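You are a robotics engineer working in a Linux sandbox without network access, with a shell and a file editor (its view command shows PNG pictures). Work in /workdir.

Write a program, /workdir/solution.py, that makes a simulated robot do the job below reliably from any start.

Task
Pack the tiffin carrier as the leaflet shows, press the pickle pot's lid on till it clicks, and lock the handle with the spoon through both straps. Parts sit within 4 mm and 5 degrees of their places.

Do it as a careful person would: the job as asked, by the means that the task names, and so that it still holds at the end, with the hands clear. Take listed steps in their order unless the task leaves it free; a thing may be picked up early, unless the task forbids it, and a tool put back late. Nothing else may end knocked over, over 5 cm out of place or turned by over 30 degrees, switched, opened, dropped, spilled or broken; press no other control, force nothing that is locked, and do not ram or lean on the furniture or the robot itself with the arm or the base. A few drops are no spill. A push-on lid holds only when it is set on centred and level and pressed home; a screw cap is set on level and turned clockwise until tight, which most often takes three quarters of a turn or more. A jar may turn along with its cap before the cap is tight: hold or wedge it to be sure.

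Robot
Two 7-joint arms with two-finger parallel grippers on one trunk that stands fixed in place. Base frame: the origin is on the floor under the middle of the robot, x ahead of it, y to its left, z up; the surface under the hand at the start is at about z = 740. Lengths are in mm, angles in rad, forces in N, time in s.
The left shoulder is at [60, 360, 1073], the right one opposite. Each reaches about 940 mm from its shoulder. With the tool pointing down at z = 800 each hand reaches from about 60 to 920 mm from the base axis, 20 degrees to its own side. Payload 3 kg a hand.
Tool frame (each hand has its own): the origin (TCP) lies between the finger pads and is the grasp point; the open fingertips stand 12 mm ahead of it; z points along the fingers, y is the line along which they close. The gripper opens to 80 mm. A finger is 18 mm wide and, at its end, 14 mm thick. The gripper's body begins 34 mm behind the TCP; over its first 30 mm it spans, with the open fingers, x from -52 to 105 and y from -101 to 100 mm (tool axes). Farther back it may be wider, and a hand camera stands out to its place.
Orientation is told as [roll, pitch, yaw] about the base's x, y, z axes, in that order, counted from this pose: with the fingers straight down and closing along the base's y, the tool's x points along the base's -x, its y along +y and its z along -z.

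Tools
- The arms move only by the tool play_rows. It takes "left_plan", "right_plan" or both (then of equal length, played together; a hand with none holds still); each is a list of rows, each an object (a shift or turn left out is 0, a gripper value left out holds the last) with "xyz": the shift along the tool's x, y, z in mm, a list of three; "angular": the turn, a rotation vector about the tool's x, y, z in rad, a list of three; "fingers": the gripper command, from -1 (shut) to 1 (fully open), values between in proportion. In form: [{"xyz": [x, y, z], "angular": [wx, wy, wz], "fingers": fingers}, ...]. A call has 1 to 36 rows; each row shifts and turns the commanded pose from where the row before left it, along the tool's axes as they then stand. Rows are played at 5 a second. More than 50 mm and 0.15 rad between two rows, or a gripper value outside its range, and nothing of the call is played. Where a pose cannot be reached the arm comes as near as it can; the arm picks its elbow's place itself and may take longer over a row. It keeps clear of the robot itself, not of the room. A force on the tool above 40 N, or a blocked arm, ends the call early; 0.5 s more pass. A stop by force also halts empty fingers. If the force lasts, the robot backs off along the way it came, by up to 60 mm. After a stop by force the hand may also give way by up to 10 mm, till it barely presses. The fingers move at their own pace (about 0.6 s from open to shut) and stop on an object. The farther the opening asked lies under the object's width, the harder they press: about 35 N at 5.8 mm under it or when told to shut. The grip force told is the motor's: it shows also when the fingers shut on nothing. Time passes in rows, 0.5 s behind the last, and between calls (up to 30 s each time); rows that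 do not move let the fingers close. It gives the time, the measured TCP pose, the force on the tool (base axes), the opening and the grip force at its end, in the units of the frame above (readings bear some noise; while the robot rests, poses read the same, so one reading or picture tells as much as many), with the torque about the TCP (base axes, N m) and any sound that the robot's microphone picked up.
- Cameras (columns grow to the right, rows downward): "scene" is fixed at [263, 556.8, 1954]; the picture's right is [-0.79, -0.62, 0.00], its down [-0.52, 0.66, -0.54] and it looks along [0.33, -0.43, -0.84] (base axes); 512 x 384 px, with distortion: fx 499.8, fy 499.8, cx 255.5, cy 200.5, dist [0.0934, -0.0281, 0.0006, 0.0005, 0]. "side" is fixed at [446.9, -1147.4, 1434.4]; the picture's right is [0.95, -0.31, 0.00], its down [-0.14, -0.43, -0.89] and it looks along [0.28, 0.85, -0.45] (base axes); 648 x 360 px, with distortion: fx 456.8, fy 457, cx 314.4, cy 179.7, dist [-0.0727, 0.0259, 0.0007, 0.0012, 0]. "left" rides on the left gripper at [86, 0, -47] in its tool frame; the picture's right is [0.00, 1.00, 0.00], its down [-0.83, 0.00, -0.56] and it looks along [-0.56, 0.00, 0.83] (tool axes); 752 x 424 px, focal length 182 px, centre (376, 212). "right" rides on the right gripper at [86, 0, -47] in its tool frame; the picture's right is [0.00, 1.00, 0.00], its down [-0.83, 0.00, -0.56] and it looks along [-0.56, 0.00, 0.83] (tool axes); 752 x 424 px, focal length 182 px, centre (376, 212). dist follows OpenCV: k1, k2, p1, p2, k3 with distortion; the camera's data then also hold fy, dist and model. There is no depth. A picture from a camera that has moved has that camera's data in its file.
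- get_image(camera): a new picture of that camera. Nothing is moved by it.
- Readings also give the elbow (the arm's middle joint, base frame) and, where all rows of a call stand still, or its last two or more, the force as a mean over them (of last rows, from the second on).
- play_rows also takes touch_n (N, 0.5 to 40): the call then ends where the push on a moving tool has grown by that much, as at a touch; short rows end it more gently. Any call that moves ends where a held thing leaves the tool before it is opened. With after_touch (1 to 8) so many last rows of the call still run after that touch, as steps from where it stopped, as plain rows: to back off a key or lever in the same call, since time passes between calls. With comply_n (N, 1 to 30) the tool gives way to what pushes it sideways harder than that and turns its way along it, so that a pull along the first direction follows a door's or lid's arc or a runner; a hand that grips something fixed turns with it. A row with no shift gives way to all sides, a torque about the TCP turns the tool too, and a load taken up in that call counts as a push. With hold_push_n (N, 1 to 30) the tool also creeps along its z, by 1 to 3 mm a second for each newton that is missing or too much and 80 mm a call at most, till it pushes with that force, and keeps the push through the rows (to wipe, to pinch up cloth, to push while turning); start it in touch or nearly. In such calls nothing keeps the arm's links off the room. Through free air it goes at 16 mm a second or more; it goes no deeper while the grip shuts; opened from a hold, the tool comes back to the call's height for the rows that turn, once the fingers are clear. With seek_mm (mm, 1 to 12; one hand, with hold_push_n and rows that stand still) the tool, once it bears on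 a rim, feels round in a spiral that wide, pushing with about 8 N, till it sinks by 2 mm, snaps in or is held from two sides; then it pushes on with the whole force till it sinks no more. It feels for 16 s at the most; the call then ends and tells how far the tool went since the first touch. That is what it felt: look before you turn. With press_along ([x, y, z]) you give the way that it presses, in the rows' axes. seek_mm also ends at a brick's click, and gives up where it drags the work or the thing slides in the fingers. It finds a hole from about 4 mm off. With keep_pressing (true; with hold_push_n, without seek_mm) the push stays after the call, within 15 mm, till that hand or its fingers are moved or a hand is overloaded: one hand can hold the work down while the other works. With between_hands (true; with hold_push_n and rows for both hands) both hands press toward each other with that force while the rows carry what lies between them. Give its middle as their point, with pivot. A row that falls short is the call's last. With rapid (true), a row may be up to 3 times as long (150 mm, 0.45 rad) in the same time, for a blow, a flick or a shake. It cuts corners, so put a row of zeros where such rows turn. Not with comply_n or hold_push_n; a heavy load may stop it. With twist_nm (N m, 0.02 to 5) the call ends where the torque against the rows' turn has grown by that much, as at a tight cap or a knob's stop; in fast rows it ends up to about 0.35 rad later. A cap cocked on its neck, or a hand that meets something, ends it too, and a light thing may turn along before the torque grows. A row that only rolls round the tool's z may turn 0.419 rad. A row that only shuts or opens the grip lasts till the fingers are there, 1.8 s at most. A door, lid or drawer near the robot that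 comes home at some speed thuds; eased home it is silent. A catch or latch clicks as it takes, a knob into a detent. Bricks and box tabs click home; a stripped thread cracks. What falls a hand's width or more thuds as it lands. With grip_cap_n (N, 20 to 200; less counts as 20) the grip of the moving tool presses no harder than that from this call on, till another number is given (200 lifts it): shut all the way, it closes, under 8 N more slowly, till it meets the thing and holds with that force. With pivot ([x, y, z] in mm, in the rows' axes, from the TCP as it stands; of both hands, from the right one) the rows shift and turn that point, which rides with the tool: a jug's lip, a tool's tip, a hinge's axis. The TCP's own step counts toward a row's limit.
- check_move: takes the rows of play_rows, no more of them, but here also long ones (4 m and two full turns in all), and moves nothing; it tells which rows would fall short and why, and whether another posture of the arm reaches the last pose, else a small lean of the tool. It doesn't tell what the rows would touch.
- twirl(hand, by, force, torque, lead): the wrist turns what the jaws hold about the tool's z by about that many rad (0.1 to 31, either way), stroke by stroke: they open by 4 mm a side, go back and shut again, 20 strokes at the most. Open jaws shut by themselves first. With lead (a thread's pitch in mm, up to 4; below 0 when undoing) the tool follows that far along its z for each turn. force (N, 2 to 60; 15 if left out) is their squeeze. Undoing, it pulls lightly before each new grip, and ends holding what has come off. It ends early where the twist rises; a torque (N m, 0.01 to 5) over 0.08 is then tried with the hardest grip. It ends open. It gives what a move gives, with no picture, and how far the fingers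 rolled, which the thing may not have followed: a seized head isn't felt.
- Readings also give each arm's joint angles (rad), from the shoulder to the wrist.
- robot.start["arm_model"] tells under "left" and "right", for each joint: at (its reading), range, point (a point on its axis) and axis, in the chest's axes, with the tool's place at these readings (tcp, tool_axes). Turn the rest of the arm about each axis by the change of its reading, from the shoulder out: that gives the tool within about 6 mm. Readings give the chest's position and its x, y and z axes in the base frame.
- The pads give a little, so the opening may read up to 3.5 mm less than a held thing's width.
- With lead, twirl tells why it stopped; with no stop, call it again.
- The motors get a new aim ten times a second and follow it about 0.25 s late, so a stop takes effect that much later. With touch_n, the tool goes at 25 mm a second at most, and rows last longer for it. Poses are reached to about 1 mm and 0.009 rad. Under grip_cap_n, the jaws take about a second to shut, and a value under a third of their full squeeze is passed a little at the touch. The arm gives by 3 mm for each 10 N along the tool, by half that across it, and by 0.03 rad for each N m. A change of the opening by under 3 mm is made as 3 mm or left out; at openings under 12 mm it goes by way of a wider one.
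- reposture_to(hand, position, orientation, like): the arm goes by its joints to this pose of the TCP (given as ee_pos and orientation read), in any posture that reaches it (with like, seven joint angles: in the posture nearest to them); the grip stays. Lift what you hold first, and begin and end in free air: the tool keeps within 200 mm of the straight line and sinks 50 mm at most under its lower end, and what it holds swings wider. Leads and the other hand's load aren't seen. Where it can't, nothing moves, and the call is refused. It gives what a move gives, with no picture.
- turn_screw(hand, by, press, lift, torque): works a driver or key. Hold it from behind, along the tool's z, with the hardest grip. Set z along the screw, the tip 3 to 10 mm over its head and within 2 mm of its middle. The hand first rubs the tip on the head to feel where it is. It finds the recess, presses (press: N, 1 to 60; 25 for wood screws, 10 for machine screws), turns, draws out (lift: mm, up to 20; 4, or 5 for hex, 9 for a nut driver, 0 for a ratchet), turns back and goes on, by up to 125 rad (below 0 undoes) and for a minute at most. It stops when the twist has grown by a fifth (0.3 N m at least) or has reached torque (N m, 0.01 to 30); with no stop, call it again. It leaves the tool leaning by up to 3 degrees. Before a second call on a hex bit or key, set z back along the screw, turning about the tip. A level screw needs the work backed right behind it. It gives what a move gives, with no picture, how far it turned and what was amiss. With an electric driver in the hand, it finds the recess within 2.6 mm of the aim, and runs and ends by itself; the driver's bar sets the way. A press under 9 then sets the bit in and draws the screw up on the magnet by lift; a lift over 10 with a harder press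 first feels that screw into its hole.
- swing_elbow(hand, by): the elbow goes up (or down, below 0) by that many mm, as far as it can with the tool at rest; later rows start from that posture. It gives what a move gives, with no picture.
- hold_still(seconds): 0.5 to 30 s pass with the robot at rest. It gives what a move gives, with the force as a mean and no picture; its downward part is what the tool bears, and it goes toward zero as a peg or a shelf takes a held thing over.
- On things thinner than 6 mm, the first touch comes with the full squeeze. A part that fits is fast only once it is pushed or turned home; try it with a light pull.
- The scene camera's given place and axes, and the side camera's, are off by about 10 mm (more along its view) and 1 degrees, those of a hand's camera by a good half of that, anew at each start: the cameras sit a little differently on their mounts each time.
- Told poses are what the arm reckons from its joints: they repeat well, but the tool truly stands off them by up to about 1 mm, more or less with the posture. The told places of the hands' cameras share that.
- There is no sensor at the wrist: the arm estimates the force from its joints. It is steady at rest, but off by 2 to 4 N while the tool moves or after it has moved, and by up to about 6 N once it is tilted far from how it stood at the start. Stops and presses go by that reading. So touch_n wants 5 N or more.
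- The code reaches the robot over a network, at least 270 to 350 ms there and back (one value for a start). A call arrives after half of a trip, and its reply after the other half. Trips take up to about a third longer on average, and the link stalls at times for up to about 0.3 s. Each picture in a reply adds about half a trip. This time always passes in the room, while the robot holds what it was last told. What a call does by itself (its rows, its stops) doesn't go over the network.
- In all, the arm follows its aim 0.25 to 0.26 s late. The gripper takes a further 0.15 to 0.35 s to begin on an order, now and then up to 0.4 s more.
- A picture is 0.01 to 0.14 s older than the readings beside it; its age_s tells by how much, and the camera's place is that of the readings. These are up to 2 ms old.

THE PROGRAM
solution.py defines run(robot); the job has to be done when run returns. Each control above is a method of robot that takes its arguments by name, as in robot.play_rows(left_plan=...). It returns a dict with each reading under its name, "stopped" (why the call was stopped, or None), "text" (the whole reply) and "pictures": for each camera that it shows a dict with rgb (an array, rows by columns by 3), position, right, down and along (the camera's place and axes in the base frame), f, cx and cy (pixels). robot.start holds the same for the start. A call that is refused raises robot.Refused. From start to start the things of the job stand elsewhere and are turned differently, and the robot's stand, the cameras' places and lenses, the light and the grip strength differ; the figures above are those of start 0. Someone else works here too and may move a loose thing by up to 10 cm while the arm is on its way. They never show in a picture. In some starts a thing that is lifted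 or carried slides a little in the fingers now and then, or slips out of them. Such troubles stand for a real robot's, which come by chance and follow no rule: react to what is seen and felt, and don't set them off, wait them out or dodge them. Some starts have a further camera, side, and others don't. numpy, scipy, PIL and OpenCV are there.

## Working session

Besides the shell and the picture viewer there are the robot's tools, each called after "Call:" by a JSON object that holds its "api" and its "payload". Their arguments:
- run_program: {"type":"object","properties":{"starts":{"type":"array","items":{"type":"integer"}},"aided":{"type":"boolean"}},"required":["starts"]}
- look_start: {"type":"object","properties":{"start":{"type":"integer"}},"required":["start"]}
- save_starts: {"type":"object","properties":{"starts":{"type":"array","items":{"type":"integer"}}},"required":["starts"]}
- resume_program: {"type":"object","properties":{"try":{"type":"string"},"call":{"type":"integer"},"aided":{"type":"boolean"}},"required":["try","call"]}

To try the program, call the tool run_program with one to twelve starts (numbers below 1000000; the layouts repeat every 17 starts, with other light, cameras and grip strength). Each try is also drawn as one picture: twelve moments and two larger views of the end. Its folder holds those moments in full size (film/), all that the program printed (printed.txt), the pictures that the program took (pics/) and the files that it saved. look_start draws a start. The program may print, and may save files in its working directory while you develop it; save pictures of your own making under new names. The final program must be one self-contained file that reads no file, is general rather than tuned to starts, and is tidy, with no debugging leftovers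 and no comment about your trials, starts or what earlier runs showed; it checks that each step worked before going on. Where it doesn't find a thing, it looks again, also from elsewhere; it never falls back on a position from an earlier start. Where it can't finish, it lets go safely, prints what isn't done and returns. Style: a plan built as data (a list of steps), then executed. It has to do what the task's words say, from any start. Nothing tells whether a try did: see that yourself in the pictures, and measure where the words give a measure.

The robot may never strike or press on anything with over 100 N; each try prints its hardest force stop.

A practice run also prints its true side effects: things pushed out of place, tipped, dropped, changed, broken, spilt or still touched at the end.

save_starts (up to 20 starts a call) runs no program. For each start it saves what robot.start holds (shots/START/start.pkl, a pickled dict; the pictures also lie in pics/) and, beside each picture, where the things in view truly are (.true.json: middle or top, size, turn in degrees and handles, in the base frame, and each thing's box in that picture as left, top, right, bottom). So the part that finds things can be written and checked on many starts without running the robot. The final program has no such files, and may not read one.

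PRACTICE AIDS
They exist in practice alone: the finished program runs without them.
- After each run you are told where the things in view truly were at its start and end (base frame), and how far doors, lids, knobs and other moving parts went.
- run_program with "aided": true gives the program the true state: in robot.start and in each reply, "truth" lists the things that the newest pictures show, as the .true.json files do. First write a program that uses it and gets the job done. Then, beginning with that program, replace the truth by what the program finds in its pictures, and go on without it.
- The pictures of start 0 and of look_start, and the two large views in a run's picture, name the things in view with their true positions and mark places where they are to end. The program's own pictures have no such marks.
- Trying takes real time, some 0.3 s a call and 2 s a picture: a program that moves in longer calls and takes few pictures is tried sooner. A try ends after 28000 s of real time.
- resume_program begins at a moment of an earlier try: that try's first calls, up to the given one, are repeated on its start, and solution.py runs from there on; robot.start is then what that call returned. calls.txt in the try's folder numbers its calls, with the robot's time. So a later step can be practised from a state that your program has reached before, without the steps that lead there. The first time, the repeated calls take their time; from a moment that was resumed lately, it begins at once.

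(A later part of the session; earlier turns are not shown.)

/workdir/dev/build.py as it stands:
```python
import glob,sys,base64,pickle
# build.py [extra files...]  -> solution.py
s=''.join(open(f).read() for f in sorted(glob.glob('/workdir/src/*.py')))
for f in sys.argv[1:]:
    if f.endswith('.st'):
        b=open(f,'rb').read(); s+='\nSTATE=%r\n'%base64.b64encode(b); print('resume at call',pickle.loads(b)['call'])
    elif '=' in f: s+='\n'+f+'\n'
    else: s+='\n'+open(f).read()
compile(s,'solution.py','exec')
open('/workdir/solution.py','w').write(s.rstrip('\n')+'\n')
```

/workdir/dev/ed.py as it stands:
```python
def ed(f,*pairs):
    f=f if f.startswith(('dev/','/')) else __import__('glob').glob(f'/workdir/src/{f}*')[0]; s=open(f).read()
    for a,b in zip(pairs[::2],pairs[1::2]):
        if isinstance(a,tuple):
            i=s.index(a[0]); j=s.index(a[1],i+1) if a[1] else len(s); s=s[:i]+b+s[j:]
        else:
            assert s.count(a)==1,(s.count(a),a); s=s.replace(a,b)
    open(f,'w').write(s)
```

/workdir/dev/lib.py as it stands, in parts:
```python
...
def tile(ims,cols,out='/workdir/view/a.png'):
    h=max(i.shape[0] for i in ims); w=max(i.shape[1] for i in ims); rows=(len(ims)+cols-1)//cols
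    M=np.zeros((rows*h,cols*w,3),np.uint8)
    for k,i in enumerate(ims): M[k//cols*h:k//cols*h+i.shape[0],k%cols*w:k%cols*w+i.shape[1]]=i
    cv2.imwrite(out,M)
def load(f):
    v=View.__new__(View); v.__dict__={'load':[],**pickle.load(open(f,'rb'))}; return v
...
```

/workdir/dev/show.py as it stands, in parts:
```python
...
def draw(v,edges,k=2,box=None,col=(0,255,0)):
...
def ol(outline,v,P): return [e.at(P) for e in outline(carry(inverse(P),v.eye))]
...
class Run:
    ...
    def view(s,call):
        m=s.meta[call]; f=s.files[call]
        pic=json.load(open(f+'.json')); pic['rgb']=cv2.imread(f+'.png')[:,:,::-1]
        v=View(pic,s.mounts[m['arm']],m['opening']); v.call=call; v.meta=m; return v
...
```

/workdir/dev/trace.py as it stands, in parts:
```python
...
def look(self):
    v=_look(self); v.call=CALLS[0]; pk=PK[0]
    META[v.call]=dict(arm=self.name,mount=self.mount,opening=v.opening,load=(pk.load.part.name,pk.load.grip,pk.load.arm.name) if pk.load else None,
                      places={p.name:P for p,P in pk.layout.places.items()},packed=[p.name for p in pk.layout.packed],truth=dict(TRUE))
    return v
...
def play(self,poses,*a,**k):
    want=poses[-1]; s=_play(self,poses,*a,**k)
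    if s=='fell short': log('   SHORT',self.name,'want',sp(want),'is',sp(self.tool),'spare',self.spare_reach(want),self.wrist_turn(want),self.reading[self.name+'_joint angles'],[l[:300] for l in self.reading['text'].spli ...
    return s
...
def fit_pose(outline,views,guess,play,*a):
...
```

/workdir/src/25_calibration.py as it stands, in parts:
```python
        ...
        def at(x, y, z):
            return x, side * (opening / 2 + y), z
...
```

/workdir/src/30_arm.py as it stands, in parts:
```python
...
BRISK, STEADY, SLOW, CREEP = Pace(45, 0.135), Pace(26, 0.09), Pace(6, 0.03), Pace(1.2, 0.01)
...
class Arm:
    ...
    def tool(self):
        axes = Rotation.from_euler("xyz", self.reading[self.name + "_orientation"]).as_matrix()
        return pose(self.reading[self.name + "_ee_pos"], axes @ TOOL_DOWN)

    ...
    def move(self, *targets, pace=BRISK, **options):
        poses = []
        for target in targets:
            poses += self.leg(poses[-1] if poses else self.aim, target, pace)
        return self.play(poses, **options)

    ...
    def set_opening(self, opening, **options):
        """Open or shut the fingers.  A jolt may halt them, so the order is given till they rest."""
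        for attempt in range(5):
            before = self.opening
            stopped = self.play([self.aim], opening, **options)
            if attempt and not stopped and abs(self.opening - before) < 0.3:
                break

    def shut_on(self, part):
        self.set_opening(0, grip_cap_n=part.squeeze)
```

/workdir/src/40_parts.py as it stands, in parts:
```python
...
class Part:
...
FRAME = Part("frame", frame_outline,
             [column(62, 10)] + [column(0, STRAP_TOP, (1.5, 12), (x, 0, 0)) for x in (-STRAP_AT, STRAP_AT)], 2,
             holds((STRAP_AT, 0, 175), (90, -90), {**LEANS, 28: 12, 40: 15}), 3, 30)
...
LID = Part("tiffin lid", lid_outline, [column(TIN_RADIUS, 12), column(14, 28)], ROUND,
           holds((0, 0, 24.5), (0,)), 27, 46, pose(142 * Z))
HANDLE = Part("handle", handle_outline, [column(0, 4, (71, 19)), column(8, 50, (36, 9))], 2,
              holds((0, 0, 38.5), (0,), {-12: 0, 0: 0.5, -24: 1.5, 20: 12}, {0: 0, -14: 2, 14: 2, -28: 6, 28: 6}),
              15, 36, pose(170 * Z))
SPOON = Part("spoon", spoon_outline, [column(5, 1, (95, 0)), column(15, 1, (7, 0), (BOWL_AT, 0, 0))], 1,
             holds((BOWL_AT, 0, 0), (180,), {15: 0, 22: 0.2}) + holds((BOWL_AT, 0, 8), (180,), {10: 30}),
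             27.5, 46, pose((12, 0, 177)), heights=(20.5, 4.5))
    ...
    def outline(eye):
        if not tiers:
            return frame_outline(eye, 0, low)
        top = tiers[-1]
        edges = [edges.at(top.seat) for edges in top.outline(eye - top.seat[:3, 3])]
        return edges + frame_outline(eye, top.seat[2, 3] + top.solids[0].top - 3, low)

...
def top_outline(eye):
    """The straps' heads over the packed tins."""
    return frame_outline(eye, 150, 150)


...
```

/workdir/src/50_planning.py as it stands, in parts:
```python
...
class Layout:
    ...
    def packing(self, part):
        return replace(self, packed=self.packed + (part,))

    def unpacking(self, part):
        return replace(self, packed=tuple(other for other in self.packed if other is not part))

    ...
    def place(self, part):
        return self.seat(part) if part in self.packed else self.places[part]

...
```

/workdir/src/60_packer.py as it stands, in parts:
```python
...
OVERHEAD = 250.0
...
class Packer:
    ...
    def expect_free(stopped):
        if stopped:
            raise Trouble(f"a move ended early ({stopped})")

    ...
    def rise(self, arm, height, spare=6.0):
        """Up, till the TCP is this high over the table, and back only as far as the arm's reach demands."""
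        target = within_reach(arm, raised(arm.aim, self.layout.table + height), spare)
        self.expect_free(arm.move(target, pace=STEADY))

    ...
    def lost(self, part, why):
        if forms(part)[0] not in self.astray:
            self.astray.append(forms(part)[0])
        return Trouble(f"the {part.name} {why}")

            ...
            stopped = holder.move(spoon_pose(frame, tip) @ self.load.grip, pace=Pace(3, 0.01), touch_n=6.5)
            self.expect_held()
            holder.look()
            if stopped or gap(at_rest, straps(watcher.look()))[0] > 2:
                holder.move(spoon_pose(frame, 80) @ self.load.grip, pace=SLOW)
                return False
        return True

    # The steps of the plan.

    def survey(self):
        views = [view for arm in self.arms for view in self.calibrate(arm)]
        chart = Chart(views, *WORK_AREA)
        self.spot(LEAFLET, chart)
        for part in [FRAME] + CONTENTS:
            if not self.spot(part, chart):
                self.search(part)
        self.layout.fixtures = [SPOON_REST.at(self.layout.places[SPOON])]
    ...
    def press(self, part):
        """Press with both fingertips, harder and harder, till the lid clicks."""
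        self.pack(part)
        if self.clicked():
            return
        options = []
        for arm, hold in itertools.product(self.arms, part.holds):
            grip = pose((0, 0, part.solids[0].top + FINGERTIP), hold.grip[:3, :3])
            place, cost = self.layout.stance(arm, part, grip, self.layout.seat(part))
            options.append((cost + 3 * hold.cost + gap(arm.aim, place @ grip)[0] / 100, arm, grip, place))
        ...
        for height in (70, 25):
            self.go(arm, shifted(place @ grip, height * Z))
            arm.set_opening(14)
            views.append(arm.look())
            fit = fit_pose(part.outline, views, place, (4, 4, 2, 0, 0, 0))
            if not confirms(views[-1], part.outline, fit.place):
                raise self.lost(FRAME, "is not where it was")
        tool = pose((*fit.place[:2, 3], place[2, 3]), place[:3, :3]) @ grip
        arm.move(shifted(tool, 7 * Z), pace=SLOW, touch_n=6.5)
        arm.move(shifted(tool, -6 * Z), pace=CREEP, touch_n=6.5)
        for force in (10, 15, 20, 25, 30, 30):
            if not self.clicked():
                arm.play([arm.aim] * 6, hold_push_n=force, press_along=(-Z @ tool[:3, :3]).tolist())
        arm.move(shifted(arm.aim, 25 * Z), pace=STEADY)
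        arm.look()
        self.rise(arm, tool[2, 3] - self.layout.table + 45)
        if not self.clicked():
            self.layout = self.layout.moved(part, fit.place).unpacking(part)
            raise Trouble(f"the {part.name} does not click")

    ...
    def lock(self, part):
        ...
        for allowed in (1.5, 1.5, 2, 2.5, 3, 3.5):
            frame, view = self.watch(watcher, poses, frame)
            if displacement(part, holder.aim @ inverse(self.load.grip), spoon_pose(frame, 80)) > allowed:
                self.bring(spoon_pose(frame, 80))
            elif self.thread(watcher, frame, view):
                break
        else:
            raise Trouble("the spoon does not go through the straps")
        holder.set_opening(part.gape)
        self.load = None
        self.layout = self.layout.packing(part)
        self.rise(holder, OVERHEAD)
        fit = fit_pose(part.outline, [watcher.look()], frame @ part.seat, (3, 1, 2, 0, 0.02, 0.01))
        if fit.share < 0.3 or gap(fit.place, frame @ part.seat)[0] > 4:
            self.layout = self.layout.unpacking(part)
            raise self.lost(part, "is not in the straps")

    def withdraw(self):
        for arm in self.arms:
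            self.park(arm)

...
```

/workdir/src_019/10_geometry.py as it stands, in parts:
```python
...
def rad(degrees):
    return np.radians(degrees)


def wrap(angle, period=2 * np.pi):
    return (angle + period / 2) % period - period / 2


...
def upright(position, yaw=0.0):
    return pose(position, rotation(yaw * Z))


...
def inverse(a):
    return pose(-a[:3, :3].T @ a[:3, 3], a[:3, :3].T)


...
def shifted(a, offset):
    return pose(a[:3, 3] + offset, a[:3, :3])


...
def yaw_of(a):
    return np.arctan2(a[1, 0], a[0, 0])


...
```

View /workdir/view/a.png

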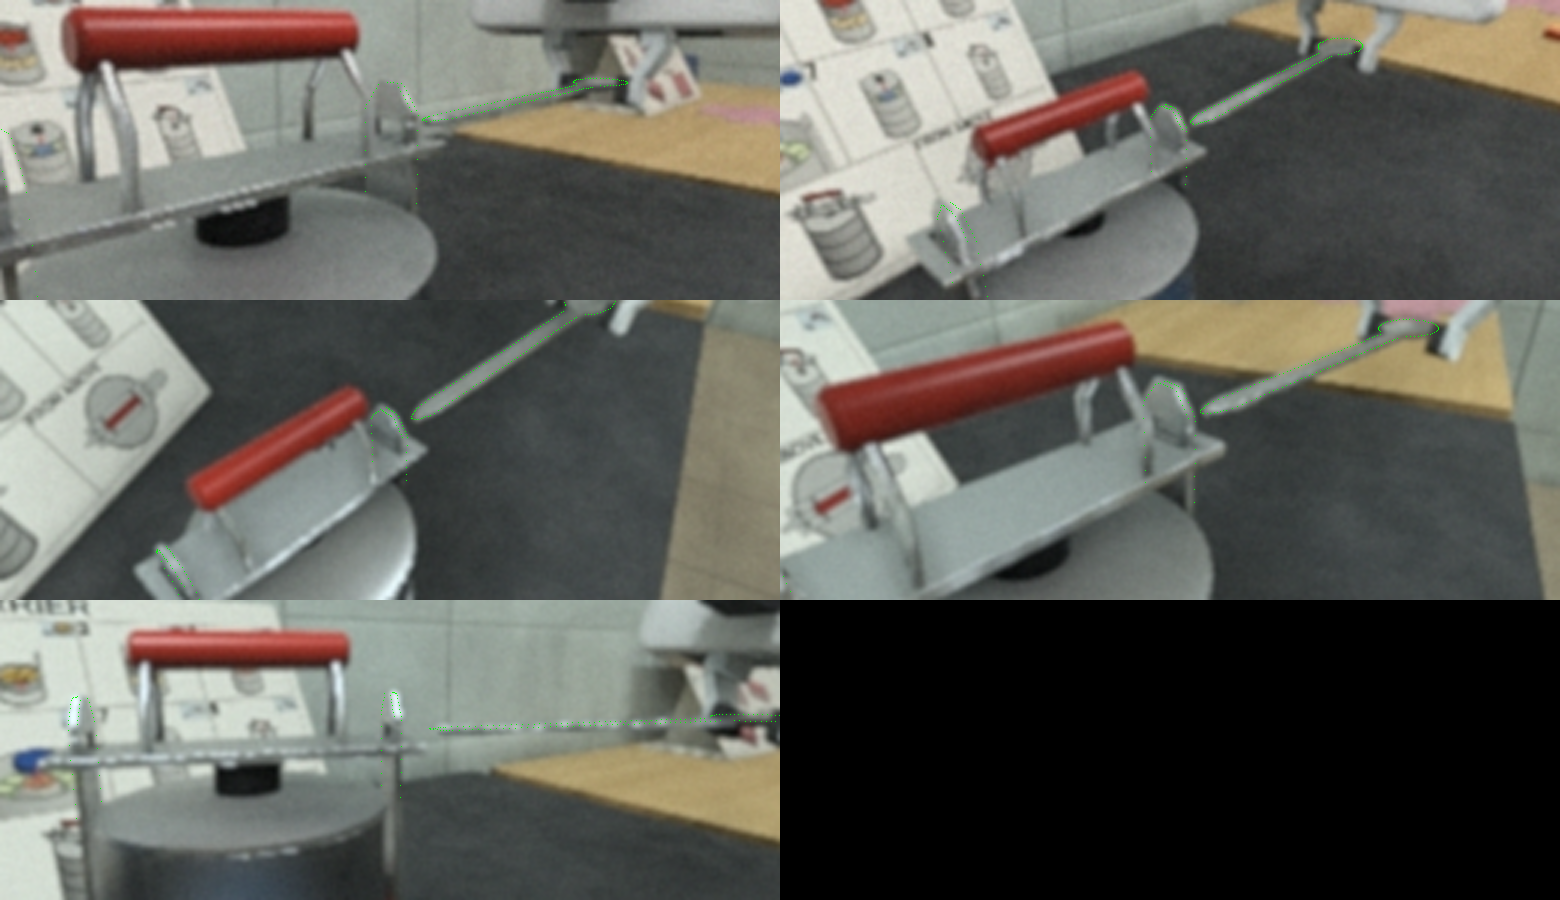

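```bash
cd /workdir; cat > /tmp/e.py <<'E'
exec(open('dev/ed.py').read())
ed('60',('''        holder.set_opening(part.gape)
        self.load = None
''','''    def withdraw(self):'''),'''        self.leave_spoon(frame)

''','''    # The steps of the plan.
''','''    def leave_spoon(self, frame):
        """Let the threaded spoon go and look at it from above; slide it along the slots till it lies in its place."""
        holder, self.load = self.load.arm, None
        self.layout = self.layout.packing(SPOON)
        for last_try in (False, False, True):
            down = holder.aim
            holder.set_opening(SPOON.gape)
            self.rise(holder, OVERHEAD)
            views = [holder.look()]
            seat = fit_pose(top_outline, views, frame, (4, 4, 0, 0, 0, 0.02)).place @ SPOON.seat
            fit = fit_pose(SPOON.outline, views, seat, (5, 1, 0, 0, 0, 0.01))
            beyond = (inverse(seat) @ fit.place)[0, 3]
            if fit.share < 0.3 or (last_try and abs(beyond) > 3.5):
                self.layout = self.layout.unpacking(SPOON)
                raise self.lost(SPOON, "is not in its place in the straps")
            if last_try or abs(beyond) < 1.5:
                return
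            self.expect_free(holder.move(down, pace=SLOW, touch_n=8))
            holder.shut_on(SPOON)
            holder.move(shifted(down, -beyond * seat[:3, 0]), pace=CREEP)

    # The steps of the plan.
''',
'''        arm.move(shifted(tool, 7 * Z), pace=SLOW, touch_n=6.5)
''','''        middle = fit_pose(self.outline(FRAME), views, self.layout.places[FRAME], (4, 4, 2, 0, 0, 0.04)).place
        arm.move(shifted(tool, 7 * Z), pace=SLOW, touch_n=6.5)
''','''                arm.play([arm.aim] * 6, hold_push_n=force, press_along=(-Z @ tool[:3, :3]).tolist())
''','''                centred = shifted(arm.aim, np.clip((middle - arm.tool)[:3, 3], -1.5, 1.5) * (1, 1, 0))
                arm.play([centred] * 6, hold_push_n=force, press_along=(-Z @ tool[:3, :3]).tolist())
''','''        """Press with both fingertips, harder and harder, till the lid clicks."""''','''        """Press with both fingertips, harder and harder, till the lid clicks.  They also keep the pot centred."""''')
E
python3 /tmp/e.py; python3 dev/build.py dev/trace.py runs/033_start56/state_7.st
```

```text
resume at call 241
```

Call:
{"api": "resume_program", "payload": {"try": "033_start56", "call": 241, "aided": true}}

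```text
start 56: the program ran to its end; ended at 750 s after 263 calls; force stops 0; side effects: none; picture: runs/034_start56/film.png
truly, at the start (base frame, mm): tiffin frame middle [775.0, -163.0, 837.0], turned -8.0 degrees; chicken rice tin middle [652.0, 23.0, 766.0], turned -63.0 degrees; curry tin middle [843.0, -380.0, 766.0], turned 13.0 degrees; salad tin middle [825.0, 30.0, 766.0], turned 60.0 degrees; pickle pot middle [604.0, 157.0, 754.0], turned -136.0 degrees; tiffin lid middle [670.0, -384.0, 754.0], turned -12.0 degrees; tiffin handle middle [648.0, -578.0, 765.0], turned 160.0 degrees; tiffin spoon middle [655.0, -192.0, 759.0], turned -87.0 degrees; pickle pot lid middle [685.0, 263.0, 746.0], turned 37.0 degrees; spoon rest middle [655.0, -192.0, 749.0], turned -87.0 degrees
truly, at the end (base frame, mm): tiffin frame middle [740.0, -57.0, 837.0], turned -92.0 degrees; chicken rice tin middle [740.0, -57.0, 770.0], turned -14.0 degrees; curry tin middle [740.0, -57.0, 816.0], turned 70.0 degrees; salad tin middle [741.0, -57.0, 862.0], turned 50.0 degrees; pickle pot middle [740.0, -57.0, 860.0], turned -128.0 degrees; tiffin lid middle [741.0, -59.0, 896.0], turned 37.0 degrees; tiffin handle middle [740.0, -57.0, 935.0], turned -91.0 degrees; tiffin spoon middle [739.0, -98.0, 915.0], turned -87.0 degrees; pickle pot lid middle [740.0, -57.0, 872.0], turned -15.0 degrees
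Trying to lock the handle with the spoon: the spoon does not go through the straps.
done
```

```bash
cd /workdir; sed -n '/===== 7/,/===== 8/p' runs/034_start56/log.txt | cut -c1-150; sed -n '/===== 10/,$p' runs/034_start56/log.txt | grep -v " take" | cut -c1-165
```

```text
[241 0s] ===== 7 press the pot's lid on till it clicks
[246 400s]    press pot_lid d [-1.5 -2.4 -0.9] [0. 0. 0.] 0.85/58 [737.8 -93.  866.6] y48.8 t0.0 TRUE [737, -92, 873] z867 y-14 t0
[250 404s]    press pot_lid d [-1.4 -2.3 -1. ] [0. 0. 0.] 0.85/118 [737.8 -92.8 866.5] y48.8 t0.0 TRUE [737, -92, 873] z867 y-14 t0
[250 404s]    press outline d [-1.6  0.5  0.5] [0.  0.  0.2] 0.68/396 [736.5 -91.8 740.5] y88.9 t0.0 TRUE [737, -92, 873] z867 y-14 t0
[252 409s]    STOP stopped in row 9 (right hand): the force on the tool changed by as muc [421.3, 451.0, 1080.8] [738.7, -93.4, 890.6]
[256 417s]    HEARD snap
[257 418s]    SHORT right want [733.4 -92.1 915.6] y-131.4 t179.9 is [733.2 -92.4 897.7] y-131.5 t179.8 spare 80.35679124693263 (np.float64(-0.4691190
[260 421s] ===== 8 lay the tiffin lid on the salad tin
[324 512s] ===== 10 lock the handle with the spoon
[324 512s] TAKE spoon right lean 15.0 cost 10.1 to [ 736.8 -104.   917. ] y-90.6 t0.0
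[337 530s]    gauge outline d [ 2.7 -1.8 -0.3] [0.  0.  0.1] 0.73/112 [735.1 -94.7 739.7] y-90.6 t0.0 TRUE [736, -91, 837] z740 y-91 t0
[343 541s]    watch top d [-1.7  0.  -2.5] [0.  0.  2.2] 0.51/112 [735.2 -93.  737.5] y-88.3 t0.0 
[344 541s]    watch spoon d [-2.2  0.2 -1.5] [ 0.7 -0.1  0.6] 0.59/182 [ 734.4 -272.9  917.1] y-90.3 t0.4 
[349 547s]    watch top d [-0.1 -0.4 -0.6] [0.  0.  1.1] 0.41/90 [734.8 -93.  736.9] y-87.2 t0.0 
[350 547s]    watch spoon d [-2.4 -1.9 -0. ] [ 0.6 -0.1 -1.1] 0.66/204 [ 738.7 -270.5  916.3] y-89.6 t1.0 
[355 553s]    watch top d [0.2 0.5 0.5] [ 0.   0.  -0.7] 0.54/118 [735.3 -93.1 737.4] y-87.9 t0.0 
[356 553s]    watch spoon d [ 0.9  1.7 -0. ] [ 0.4 -0.2  0.5] 0.63/197 [ 745.5 -273.8  914.9] y-86.7 t0.1 
[361 559s]    watch top d [-0.5 -0.1  0.1] [0.  0.  0.1] 0.57/126 [735.2 -92.6 737.6] y-87.9 t0.0 
[362 559s]    watch spoon d [-0.5 -0.5  0.1] [ 0.4  0.1 -0.1] 0.69/216 [ 740.9 -272.5  915.6] y-87.8 t0.4 
[362 559s]    straps top d [-2.7  0.   0. ] [0. 0. 0.] 0.57/82 [735.1 -90.  737.6] y-87.9 t0.0 
[365 562s]    straps top d [-2.8 -0.   0. ] [0. 0. 0.] 0.53/74 [735.1 -89.8 737.6] y-87.9 t0.0 
[368 565s]    straps top d [-2.8 -0.   0. ] [0. 0. 0.] 0.54/76 [735.1 -89.8 737.6] y-87.9 t0.0 
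[371 567s]    straps top d [-2.7  0.   0. ] [0. 0. 0.] 0.52/73 [735.1 -90.  737.6] y-87.9 t0.0 
[374 571s]    straps top d [-3.2  0.   0. ] [0. 0. 0.] 0.46/62 [735.1 -89.5 737.6] y-87.9 t0.0 
[377 576s]    straps top d [-2.3  0.   0. ] [0. 0. 0.] 0.46/71 [735.1 -90.3 737.6] y-87.9 t0.0 
[380 580s]    straps top d [-1.4  0.   0. ] [0. 0. 0.] 0.50/71 [735.1 -91.3 737.6] y-87.9 t0.0 
[383 583s]    straps top d [-1.8  0.   0. ] [0. 0. 0.] 0.51/75 [735.1 -90.8 737.6] y-87.9 t0.0 
[384 586s]    MOVED tiffin frame [736.0, -91.0, 837.0] [737.0, -83.0, 838.0] yaw -91.0 -91.0 tilt 0
[384 586s]    MOVED chicken rice tin [737.0, -91.0, 770.0] [738.0, -83.0, 770.0] yaw -13.0 -13.0 tilt 0
[384 586s]    MOVED curry tin [737.0, -91.0, 816.0] [738.0, -83.0, 816.0] yaw 71.0 71.0 tilt 0
[384 586s]    MOVED salad tin [737.0, -91.0, 862.0] [738.0, -82.0, 862.0] yaw 51.0 50.0 tilt 0
[384 586s]    MOVED pickle pot [737.0, -91.0, 860.0] [738.0, -82.0, 860.0] yaw -127.0 -127.0 tilt 0
[384 586s]    MOVED tiffin lid [738.0, -91.0, 896.0] [738.0, -83.0, 896.0] yaw 38.0 38.0 tilt 0
[384 586s]    MOVED tiffin handle [738.0, -91.0, 935.0] [738.0, -83.0, 935.0] yaw -90.0 -91.0 tilt 0
[384 586s]    MOVED pickle pot lid [737.0, -91.0, 872.0] [738.0, -82.0, 872.0] yaw -14.0 -14.0 tilt 0
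[386 586s]    straps top d [0.4 0.  0. ] [0. 0. 0.] 0.20/28 [735.2 -93.  737.6] y-87.9 t0.0 
[391 596s]    watch top d [-1.   2.2 -3.6] [0.  0.  4.4] 0.32/70 [737.4 -91.6 733.9] y-83.5 t0.0 
[392 596s]    watch spoon d [ 0.3  0.1 -0.4] [ 0.4 -0.   0.3] 0.65/202 [ 742.4 -268.8  914.5] y-87.3 t0.5 
[397 603s]    watch top d [-0.1 -0.3  0.2] [0.  0.  0.9] 0.31/76 [737.1 -91.5 734.1] y-82.6 t0.0 
[398 603s]    watch spoon d [0.3 0.4 0.2] [0.3 0.  0.3] 0.69/214 [ 758.8 -271.1  911.7] y-83.2 t0.4 
[398 603s]    straps top d [-1.5  0.   0. ] [0. 0. 0.] 0.39/53 [736.9 -90.  734.1] y-82.6 t0.0 
[401 606s]    straps top d [-2.6  0.   0. ] [0. 0. 0.] 0.39/54 [736.8 -89.  734.1] y-82.6 t0.0 
[402 609s]    MOVED tiffin handle [738.0, -84.0, 935.0] [738.0, -80.0, 935.0] yaw -91.0 -90.0 tilt 0
[404 609s]    straps top d [-3.9 -0.   0. ] [0. 0. 0.] 0.33/46 [736.6 -87.6 734.1] y-82.6 t0.0 
[405 612s] TROUBLE the spoon does not go through the straps
[412 627s]    MOVED tiffin spoon [657.0, -196.0, 766.0] [657.0, -196.0, 759.0] yaw -88.0 -88.0 tilt 0
[415 630s]    locate spoon d [3.8 1.9 0.6] [ 0.1 -0.1 -0.9] 0.98/154 [ 656.8 -197.9  761.1] y-87.7 t0.1 TRUE [657, -196, 759] z756 y-88 t0
[419 633s]    locate spoon d [3.8 1.8 0.8] [-0.1 -0.1 -0.9] 0.99/466 [ 656.7 -197.9  761.3] y-87.7 t0.1 TRUE [657, -196, 759] z756 y-88 t0
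[421 637s] TAKE spoon right lean 15.0 cost 7.7 to [ 735.  -106.7  917. ] y-90.6 t0.0
[434 655s]    gauge outline d [-6.5  2.4  0.1] [ 0.   0.  -0.2] 0.71/113 [737.6 -88.3 740.1] y-90.8 t0.0 TRUE [737, -83, 837] z740 y-91 t0
[440 665s]    watch top d [-2.   0.2 -3.3] [0.  0.  2.9] 0.39/89 [737.8 -86.3 736.7] y-87.9 t0.0 
[441 665s]    watch spoon d [-2.1 -0.  -2.4] [ 0.8 -0.6  0.7] 0.62/195 [ 735.2 -265.7  915.3] y-89.8 t1.3 
[446 671s]    watch top d [-1.  -0.8  0.7] [0.  0.  0.2] 0.50/110 [737.  -85.4 737.4] y-87.7 t0.0 
[447 671s]    watch spoon d [-0.7 -0.7  0.2] [0.6 0.1 0.1] 0.68/212 [ 744.6 -265.7  916. ] y-88.1 t0.5 
[452 676s]    watch top d [-0.1 -0.1  0.2] [0.  0.  0.2] 0.45/101 [736.9 -85.2 737.6] y-87.5 t0.0 
[453 676s]    watch spoon d [ 0.3 -0.  -0. ] [ 0.6 -0.3 -0.6] 0.67/212 [ 743.9 -265.1  914.8] y-88.2 t0.7 
[453 676s]    straps top d [0.1 0.  0. ] [0. 0. 0.] 0.61/43 [736.9 -85.3 737.6] y-87.5 t0.0 
[456 679s]    straps top d [0.1 0.  0. ] [0. 0. 0.] 0.61/42 [736.9 -85.3 737.6] y-87.5 t0.0 
[459 682s]    straps top d [0. 0. 0.] [0. 0. 0.] 0.61/43 [736.9 -85.2 737.6] y-87.5 t0.0 
[462 685s]    straps top d [ 0. -0.  0.] [0. 0. 0.] 0.61/42 [736.9 -85.3 737.6] y-87.5 t0.0 
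[465 689s]    straps top d [ 0. -0.  0.] [0. 0. 0.] 0.63/45 [736.9 -85.3 737.6] y-87.5 t0.0 
[468 694s]    straps top d [0.3 0.  0. ] [0. 0. 0.] 0.35/29 [736.9 -85.5 737.6] y-87.5 t0.0 
[471 698s]    straps top d [0.2 0.  0. ] [0. 0. 0.] 0.36/28 [736.9 -85.5 737.6] y-87.5 t0.0 
[474 701s]    straps top d [0.1 0.  0. ] [0. 0. 0.] 0.40/32 [736.9 -85.3 737.6] y-87.5 t0.0 
[475 704s]    MOVED tiffin frame [738.0, -84.0, 838.0] [739.0, -71.0, 838.0] yaw -90.0 -91.0 tilt 0
[475 704s]    MOVED chicken rice tin [739.0, -83.0, 770.0] [739.0, -71.0, 770.0] yaw -12.0 -14.0 tilt 0
[475 704s]    MOVED curry tin [739.0, -83.0, 816.0] [739.0, -71.0, 816.0] yaw 72.0 71.0 tilt 0
[475 704s]    MOVED salad tin [739.0, -83.0, 862.0] [739.0, -71.0, 862.0] yaw 51.0 50.0 tilt 0
[475 704s]    MOVED pickle pot [738.0, -83.0, 860.0] [739.0, -71.0, 860.0] yaw -126.0 -127.0 tilt 0
[475 704s]    MOVED tiffin lid [739.0, -84.0, 896.0] [740.0, -72.0, 896.0] yaw 39.0 38.0 tilt 0
[475 704s]    MOVED tiffin handle [739.0, -82.0, 935.0] [739.0, -70.0, 935.0] yaw -90.0 -91.0 tilt 0
[475 704s]    MOVED pickle pot lid [738.0, -83.0, 872.0] [739.0, -71.0, 872.0] yaw -13.0 -14.0 tilt 0
[477 704s]    straps top d [0.2 0.  0. ] [0. 0. 0.] 0.24/17 [736.9 -85.4 737.6] y-87.5 t0.0 
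[478 707s]    MOVED tiffin frame [739.0, -71.0, 838.0] [740.0, -57.0, 838.0] yaw -91.0 -92.0 tilt 0
[478 707s]    MOVED chicken rice tin [739.0, -71.0, 770.0] [740.0, -57.0, 770.0] yaw -14.0 -14.0 tilt 0
[478 707s]    MOVED curry tin [739.0, -71.0, 816.0] [740.0, -57.0, 816.0] yaw 71.0 70.0 tilt 0
[478 707s]    MOVED salad tin [739.0, -71.0, 862.0] [740.0, -57.0, 862.0] yaw 50.0 49.0 tilt 0
[478 707s]    MOVED pickle pot [739.0, -71.0, 860.0] [740.0, -57.0, 860.0] yaw -127.0 -128.0 tilt 0
[478 707s]    MOVED tiffin lid [740.0, -72.0, 896.0] [741.0, -59.0, 896.0] yaw 38.0 37.0 tilt 0
[478 707s]    MOVED tiffin handle [739.0, -70.0, 935.0] [740.0, -57.0, 935.0] yaw -91.0 -91.0 tilt 0
[478 707s]    MOVED pickle pot lid [739.0, -71.0, 872.0] [740.0, -57.0, 872.0] yaw -14.0 -15.0 tilt 0
[480 707s]    straps top d [-0.6 -0.   0. ] [0. 0. 0.] 0.19/14 [736.8 -84.6 737.6] y-87.5 t0.0 
[484 712s]    leave_spoon top d [-0.4  1.   0. ] [0.  0.  0.7] 0.24/30 [737.9 -84.8 737.6] y-86.9 t0.0 
[484 712s]    leave_spoon spoon d [ 1.9 -0.8  0. ] [ 0.   0.  -0.4] 0.43/69 [737.9 -98.7 914.6] y-87.2 t0.0 
[492 726s]    leave_spoon top d [-0.8  0.9  0. ] [0.  0.  0.2] 0.14/22 [737.7 -84.4 737.6] y-87.3 t0.0 
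[492 726s]    leave_spoon spoon d [2. 0. 0.] [0. 0. 0.] 0.42/67 [738.4 -98.4 914.6] y-87.3 t0.0 
[500 738s]    leave_spoon top d [-1.7  1.4  0. ] [0.  0.  0.3] 0.24/32 [738.2 -83.5 737.6] y-87.2 t0.0 
[500 738s]    leave_spoon spoon d [ 3.  -0.3  0. ] [ 0.  0. -0.] 0.41/66 [738.6 -98.4 914.6] y-87.3 t0.0 
[504 750s] DONE
```

```bash
cd /workdir; cat > dev/wat.py <<'E'
import os
os.environ['OMP_NUM_THREADS']=os.environ['OPENBLAS_NUM_THREADS']='1'
exec(open('/workdir/dev/show.py').read())
from multiprocessing import Pool
np.set_printoptions(precision=1,sign=' ',floatmode='fixed')
def first_watch(name):
    r=Run(name); F=[f for f in r.fits if f[1]=='watch']
    if not F: return None
    top=F[0]; V=[r.view(c) for c in top[2]]; t=pickle.load(open(r.dir+'/state_10.st','rb'))['TRUE']['tiffin frame']
    g=top[3]; T=upright((*t['centre'][:2],740),yaw_of(g)+wrap(rad(t['yaw'])-yaw_of(g),np.pi))
    return r,V,g,T,F
def err(T,P):
    d=inverse(T)@P; return f"{d[0,3]:5.1f}{d[1,3]:5.1f}{d[2,3]:5.1f}{np.degrees(yaw_of(d)):5.1f}"
NAMES=[d.split('/')[-1] for d in sorted(glob.glob('/workdir/runs/0[123][0379]_start*')) if d.split('/')[-1][:3] in('019','020','027','033') and os.path.exists(d+'/state_10.st')]
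E
cat > /tmp/w.py <<'E'
exec(open('/workdir/dev/wat.py').read())
def cap(eye):
    return top_outline(eye)+[e.at(p.seat) for p in(LID,HANDLE) for e in p.outline(eye-p.seat[:3,3])]
def job(n):
    x=first_watch(n)
    if not x: return ''
    r,V,g,T,F=x
    a=fit_pose(top_outline,V,g,(4,4,3,0,0,.04)); j=fit_pose(cap,V,g,(4,4,3,0,0,.04))
    b=fit_pose(top_outline,V,j.place,(2,2,0,0,0,.02),(2,1.5,1.5))
    sp=F[1][4]
    return f"{n[:3]}_{n[9:]:2} {len(V)} prior{err(T,g)} |old{err(T,a.place)} {a.share:.2f} |joint{err(T,j.place)} {j.share:.2f} |ref{err(T,b.place)} {b.share:.2f}"
print(*filter(None,Pool(2).map(job,NAMES)),sep='\n')
E
python3 /tmp/w.py
```

```text
019_10 3 prior  2.3  0.4 -0.0  0.4 |old -0.6 -0.2  0.1  1.4 0.85 |joint -0.5  0.2 -0.2  0.9 0.56 |ref -0.6 -0.0 -0.2  1.2 0.85
019_11 3 prior  1.8 -1.1 -0.0 -0.2 |old  2.3  0.3 -0.1  0.2 0.94 |joint  2.3  1.0 -0.1 -0.8 0.69 |ref  2.3  0.3 -0.1  0.0 0.95
019_12 3 prior  0.4 -0.3  0.0 -0.2 |old  0.9 -1.8 -0.9  0.1 0.90 |joint  1.1 -1.8 -1.1  0.0 0.68 |ref  0.9 -1.8 -1.1  0.1 0.89
019_13 2 prior  1.7 -0.6  0.0  0.1 |old  0.5 -0.7 -0.7  0.1 0.87 |joint  0.2 -0.8 -0.7 -0.2 0.72 |ref  0.4 -0.7 -0.7  0.0 0.87
019_14 3 prior -2.8 -2.9 -0.0 -0.3 |old -1.0 -1.9 -0.7  0.9 0.87 |joint -0.8 -1.0 -0.5 -0.2 0.60 |ref -1.0 -1.9 -0.5  0.8 0.86
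019_15 3 prior  1.2  1.1  0.0 -0.4 |old -0.6 -0.3 -0.6  0.6 0.82 |joint -0.8  0.2 -0.8  0.2 0.58 |ref -0.6 -0.2 -0.8  0.5 0.83
019_16 3 prior  0.7  0.5  0.0 -0.2 |old  0.6 -0.9 -0.5  0.5 0.92 |joint  0.7 -0.4 -0.6 -0.1 0.66 |ref  0.6 -0.8 -0.6  0.4 0.92
019_19 3 prior  0.3  0.2 -0.0  0.7 |old  0.9 -1.0 -0.7  0.7 0.92 |joint  0.9 -0.8 -0.8  0.5 0.67 |ref  0.9 -1.0 -0.8  0.7 0.91
019_5  3 prior  1.9 -0.0  0.0  0.1 |old  0.4 -0.4 -0.8  0.6 0.94 |joint  0.4  0.5 -0.9  0.0 0.68 |ref  0.4 -0.3 -0.9  0.5 0.95
019_6  3 prior  2.0 -0.6 -0.0  0.3 |old  1.7  0.6 -1.3  0.6 0.89 |joint  1.7  1.0 -1.1  0.4 0.68 |ref  1.7  0.5 -1.1  0.7 0.89
019_9  3 prior  1.2  1.0 -0.0  0.1 |old -2.8 -0.9 -0.7  1.6 0.90 |joint -2.8 -0.4 -0.6  1.0 0.58 |ref -2.9 -0.9 -0.6  1.6 0.89
020_13 2 prior  1.6 -0.9  0.0  0.2 |old  1.2 -1.2 -0.8  0.5 0.87 |joint  1.1 -1.1 -1.0  0.9 0.64 |ref  1.2 -1.1 -1.0  0.5 0.88
020_15 3 prior  1.4  1.2  0.0 -0.3 |old -1.2  0.2 -1.1 -0.3 0.83 |joint -1.5  0.5 -1.0 -0.5 0.55 |ref -1.2  0.1 -1.0 -0.3 0.84
020_17 2 prior  2.4  0.6 -0.0  0.1 |old -0.4 -0.5 -0.6  0.6 0.92 |joint -0.4 -0.3 -0.5  0.2 0.70 |ref -0.4 -0.5 -0.5  0.6 0.92
020_18 2 prior  1.8  0.8 -0.0 -0.2 |old -0.7  0.3 -0.6  0.1 0.90 |joint -0.6  0.4 -0.6  0.1 0.74 |ref -0.7  0.2 -0.6  0.2 0.89
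020_20 3 prior  1.5  1.1  0.0 -0.1 |old -0.6 -0.1  0.9 -0.3 0.91 |joint -0.7  0.4  0.6  0.4 0.66 |ref -0.6  0.0  0.6 -0.2 0.92
020_21 2 prior  0.3  1.2 -0.0 -1.0 |old -1.1 -0.9 -0.8  0.3 0.91 |joint -1.1 -0.9 -0.8  0.5 0.62 |ref -1.1 -0.9 -0.8  0.4 0.90
020_22 2 prior  2.1  0.2 -0.0  0.2 |old  2.0 -0.0 -1.3  0.4 0.82 |joint  1.9  1.2 -0.7  0.0 0.56 |ref  1.9 -0.2 -0.7  0.5 0.85
020_23 2 prior  2.8  0.7 -0.0  0.0 |old  0.6  0.8 -0.1  0.1 0.87 |joint  0.4  1.1  0.3 -0.0 0.67 |ref  0.5  0.6  0.3  0.2 0.87
020_27 2 prior  2.5 -0.4 -0.0 -0.5 |old  1.2 -0.5 -0.8 -1.1 0.91 |joint  1.3 -0.6 -0.5 -1.1 0.65 |ref  1.2 -0.6 -0.5 -1.1 0.88
020_29 2 prior  2.7 -0.8  0.0  0.5 |old  0.7  0.5 -1.0  0.8 0.84 |joint  0.7  0.5 -1.0  0.7 0.64 |ref  0.7  0.5 -1.0  0.8 0.84
020_8  2 prior  3.0 -0.4  0.0 -0.2 |old  0.8  0.0 -0.7  0.2 0.94 |joint  0.8  0.1 -0.6  0.2 0.70 |ref  0.8 -0.0 -0.6  0.3 0.94
027_30 2 prior  2.1  0.3 -0.0  0.9 |old -0.6  1.0 -1.3  1.1 0.76 |joint -0.8  0.6 -0.8  1.2 0.67 |ref -0.9  0.8 -0.8  1.0 0.74
027_32 3 prior  1.5  0.5 -0.0  0.4 |old -1.0 -0.1 -0.3  0.5 0.88 |joint -1.0 -0.1 -0.4 -0.0 0.66 |ref -1.0 -0.0 -0.4  0.4 0.89
027_33 3 prior  0.9  0.4  0.0  0.3 |old -1.5 -2.3 -1.5  0.9 0.83 |joint -1.7 -1.8 -1.4 -0.3 0.61 |ref -1.5 -2.3 -1.4  0.6 0.83
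027_34 2 prior -0.3 -2.0 -0.0  0.0 |old  0.4 -0.1 -0.8  0.8 0.83 |joint  0.7  1.1 -0.5  0.9 0.57 |ref  0.4 -0.2 -0.5  1.0 0.83
027_35 3 prior  0.9  0.0 -0.0  0.2 |old -0.9  0.6 -1.0  0.4 0.93 |joint -0.9  0.3 -1.1  0.6 0.69 |ref -0.9  0.6 -1.1  0.4 0.93
027_38 3 prior  1.8 -0.1  0.0  0.1 |old  0.9  0.6 -0.8  0.4 0.90 |joint  0.9  1.4 -0.5 -0.4 0.61 |ref  0.9  0.6 -0.5  0.4 0.90
027_39 2 prior  1.2  0.4 -0.0 -0.2 |old -0.1 -0.1 -1.2  0.4 0.76 |joint  0.3  1.3 -1.2  0.3 0.56 |ref -0.2 -0.1 -1.2  0.4 0.75
027_40 2 prior  2.7 -0.3 -0.0  0.3 |old -0.7  0.3 -0.9  0.6 0.88 |joint -0.8  0.5 -0.8  0.5 0.65 |ref -0.7  0.2 -0.8  0.6 0.89
027_41 3 prior  2.4  0.1  0.0 -0.4 |old  0.7  1.7 -0.2 -0.7 0.86 |joint  0.9  1.5 -0.5  0.2 0.59 |ref  0.7  1.8 -0.5 -0.7 0.86
033_31 2 prior  1.7 -0.3 -0.0  0.5 |old -0.7 -1.1 -1.4  0.0 0.95 |joint -0.8 -0.7 -1.0  0.2 0.66 |ref -0.8 -1.3 -1.0  0.2 0.96
033_36 2 prior  1.3  0.2 -0.0 -0.2 |old -1.9 -0.3 -1.3 -0.2 0.92 |joint -1.8 -0.6 -1.3 -0.0 0.74 |ref -1.9 -0.3 -1.3 -0.2 0.92
033_37 3 prior  2.5  1.0  0.0  0.4 |old -0.1  0.5 -1.4  0.6 0.92 |joint -0.1  0.6 -1.3  1.1 0.71 |ref -0.2  0.4 -1.3  0.7 0.91
033_47 2 prior  3.2 -0.3 -0.0 -0.4 |old -0.2  0.3 -0.4  0.0 0.81 |joint -0.1  0.2 -0.7  0.4 0.66 |ref -0.2  0.4 -0.7 -0.0 0.81
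033_50 3 prior  1.7 -0.1  0.0  0.3 |old  0.9  0.1 -1.0  0.8 0.87 |joint  0.7  0.4 -1.0  0.3 0.69 |ref  0.9  0.2 -1.0  0.7 0.88
033_52 3 prior  0.8 -0.6 -0.0 -0.2 |old  0.9 -0.3 -0.8  0.4 0.83 |joint  1.2  0.3 -1.1 -0.1 0.58 |ref  1.0 -0.2 -1.1  0.2 0.81
033_54 3 prior  3.2 -1.7  0.0  0.3 |old  0.9  0.6 -0.2 -0.2 0.90 |joint  0.9  0.9 -0.3  0.2 0.70 |ref  0.9  0.7 -0.3 -0.2 0.90
033_55 3 prior  2.8 -2.2 -0.0  0.6 |old -0.3 -1.7 -1.0  0.8 0.89 |joint -0.2 -1.5 -1.1  0.5 0.64 |ref -0.3 -1.7 -1.1  0.7 0.89
033_56 2 prior  4.1 -0.4  0.0  0.1 |old  2.0 -0.4 -2.8  2.5 0.51 |joint -0.0  1.1 -2.4 -0.4 0.53 |ref -0.2 -0.1 -2.4 -0.3 0.66
033_57 3 prior  1.1 -0.4  0.0  0.0 |old  1.1  0.3 -0.8 -0.4 0.72 |joint  0.9  0.6 -0.5 -0.2 0.55 |ref  1.1  0.2 -0.5 -0.3 0.73
033_58 3 prior  3.6 -0.6 -0.0  0.6 |old  0.9  0.7 -0.9  0.7 0.88 |joint  0.7  1.5 -0.6  0.2 0.61 |ref  0.8  0.6 -0.6  0.8 0.88
033_62 2 prior  2.4  1.2 -0.0  0.6 |old  0.1 -0.5 -0.8  0.9 0.83 |joint -0.1 -0.2 -1.0  0.5 0.64 |ref  0.0 -0.3 -1.0  0.5 0.82
```

```bash
cd /workdir; cat > /tmp/s.py <<'E'
exec(open('/workdir/dev/show.py').read())
r=Run('034_start56'); F=[f for f in r.fits if f[1]=='leave_spoon']; v=r.view(F[0][2][0])
T=upright((740,-57,740),rad(-91.5))
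def cap(eye):
    return top_outline(eye)+[e.at(p.seat) for p in(LID,HANDLE) for e in p.outline(eye-p.seat[:3,3])]
j=fit_pose(cap,[v],T,(4,4,0,0,0,.04)); print(j.place[:3,3],j.share)
a=draw(v,ol(cap,v,j.place)+ol(spoon_outline,v,F[1][4]),3,(226,120,526,400))
S=[f for f in r.fits if f[1]=='straps']; v=r.view(S[-4][2][0])
b=draw(v,ol(cap,v,S[-4][4]),2,(150,60,600,400))
tile([a,b],2)
E
python3 /tmp/s.py
```

```text
[740.085 -60.155 740.   ] 0.4506003430531732
```

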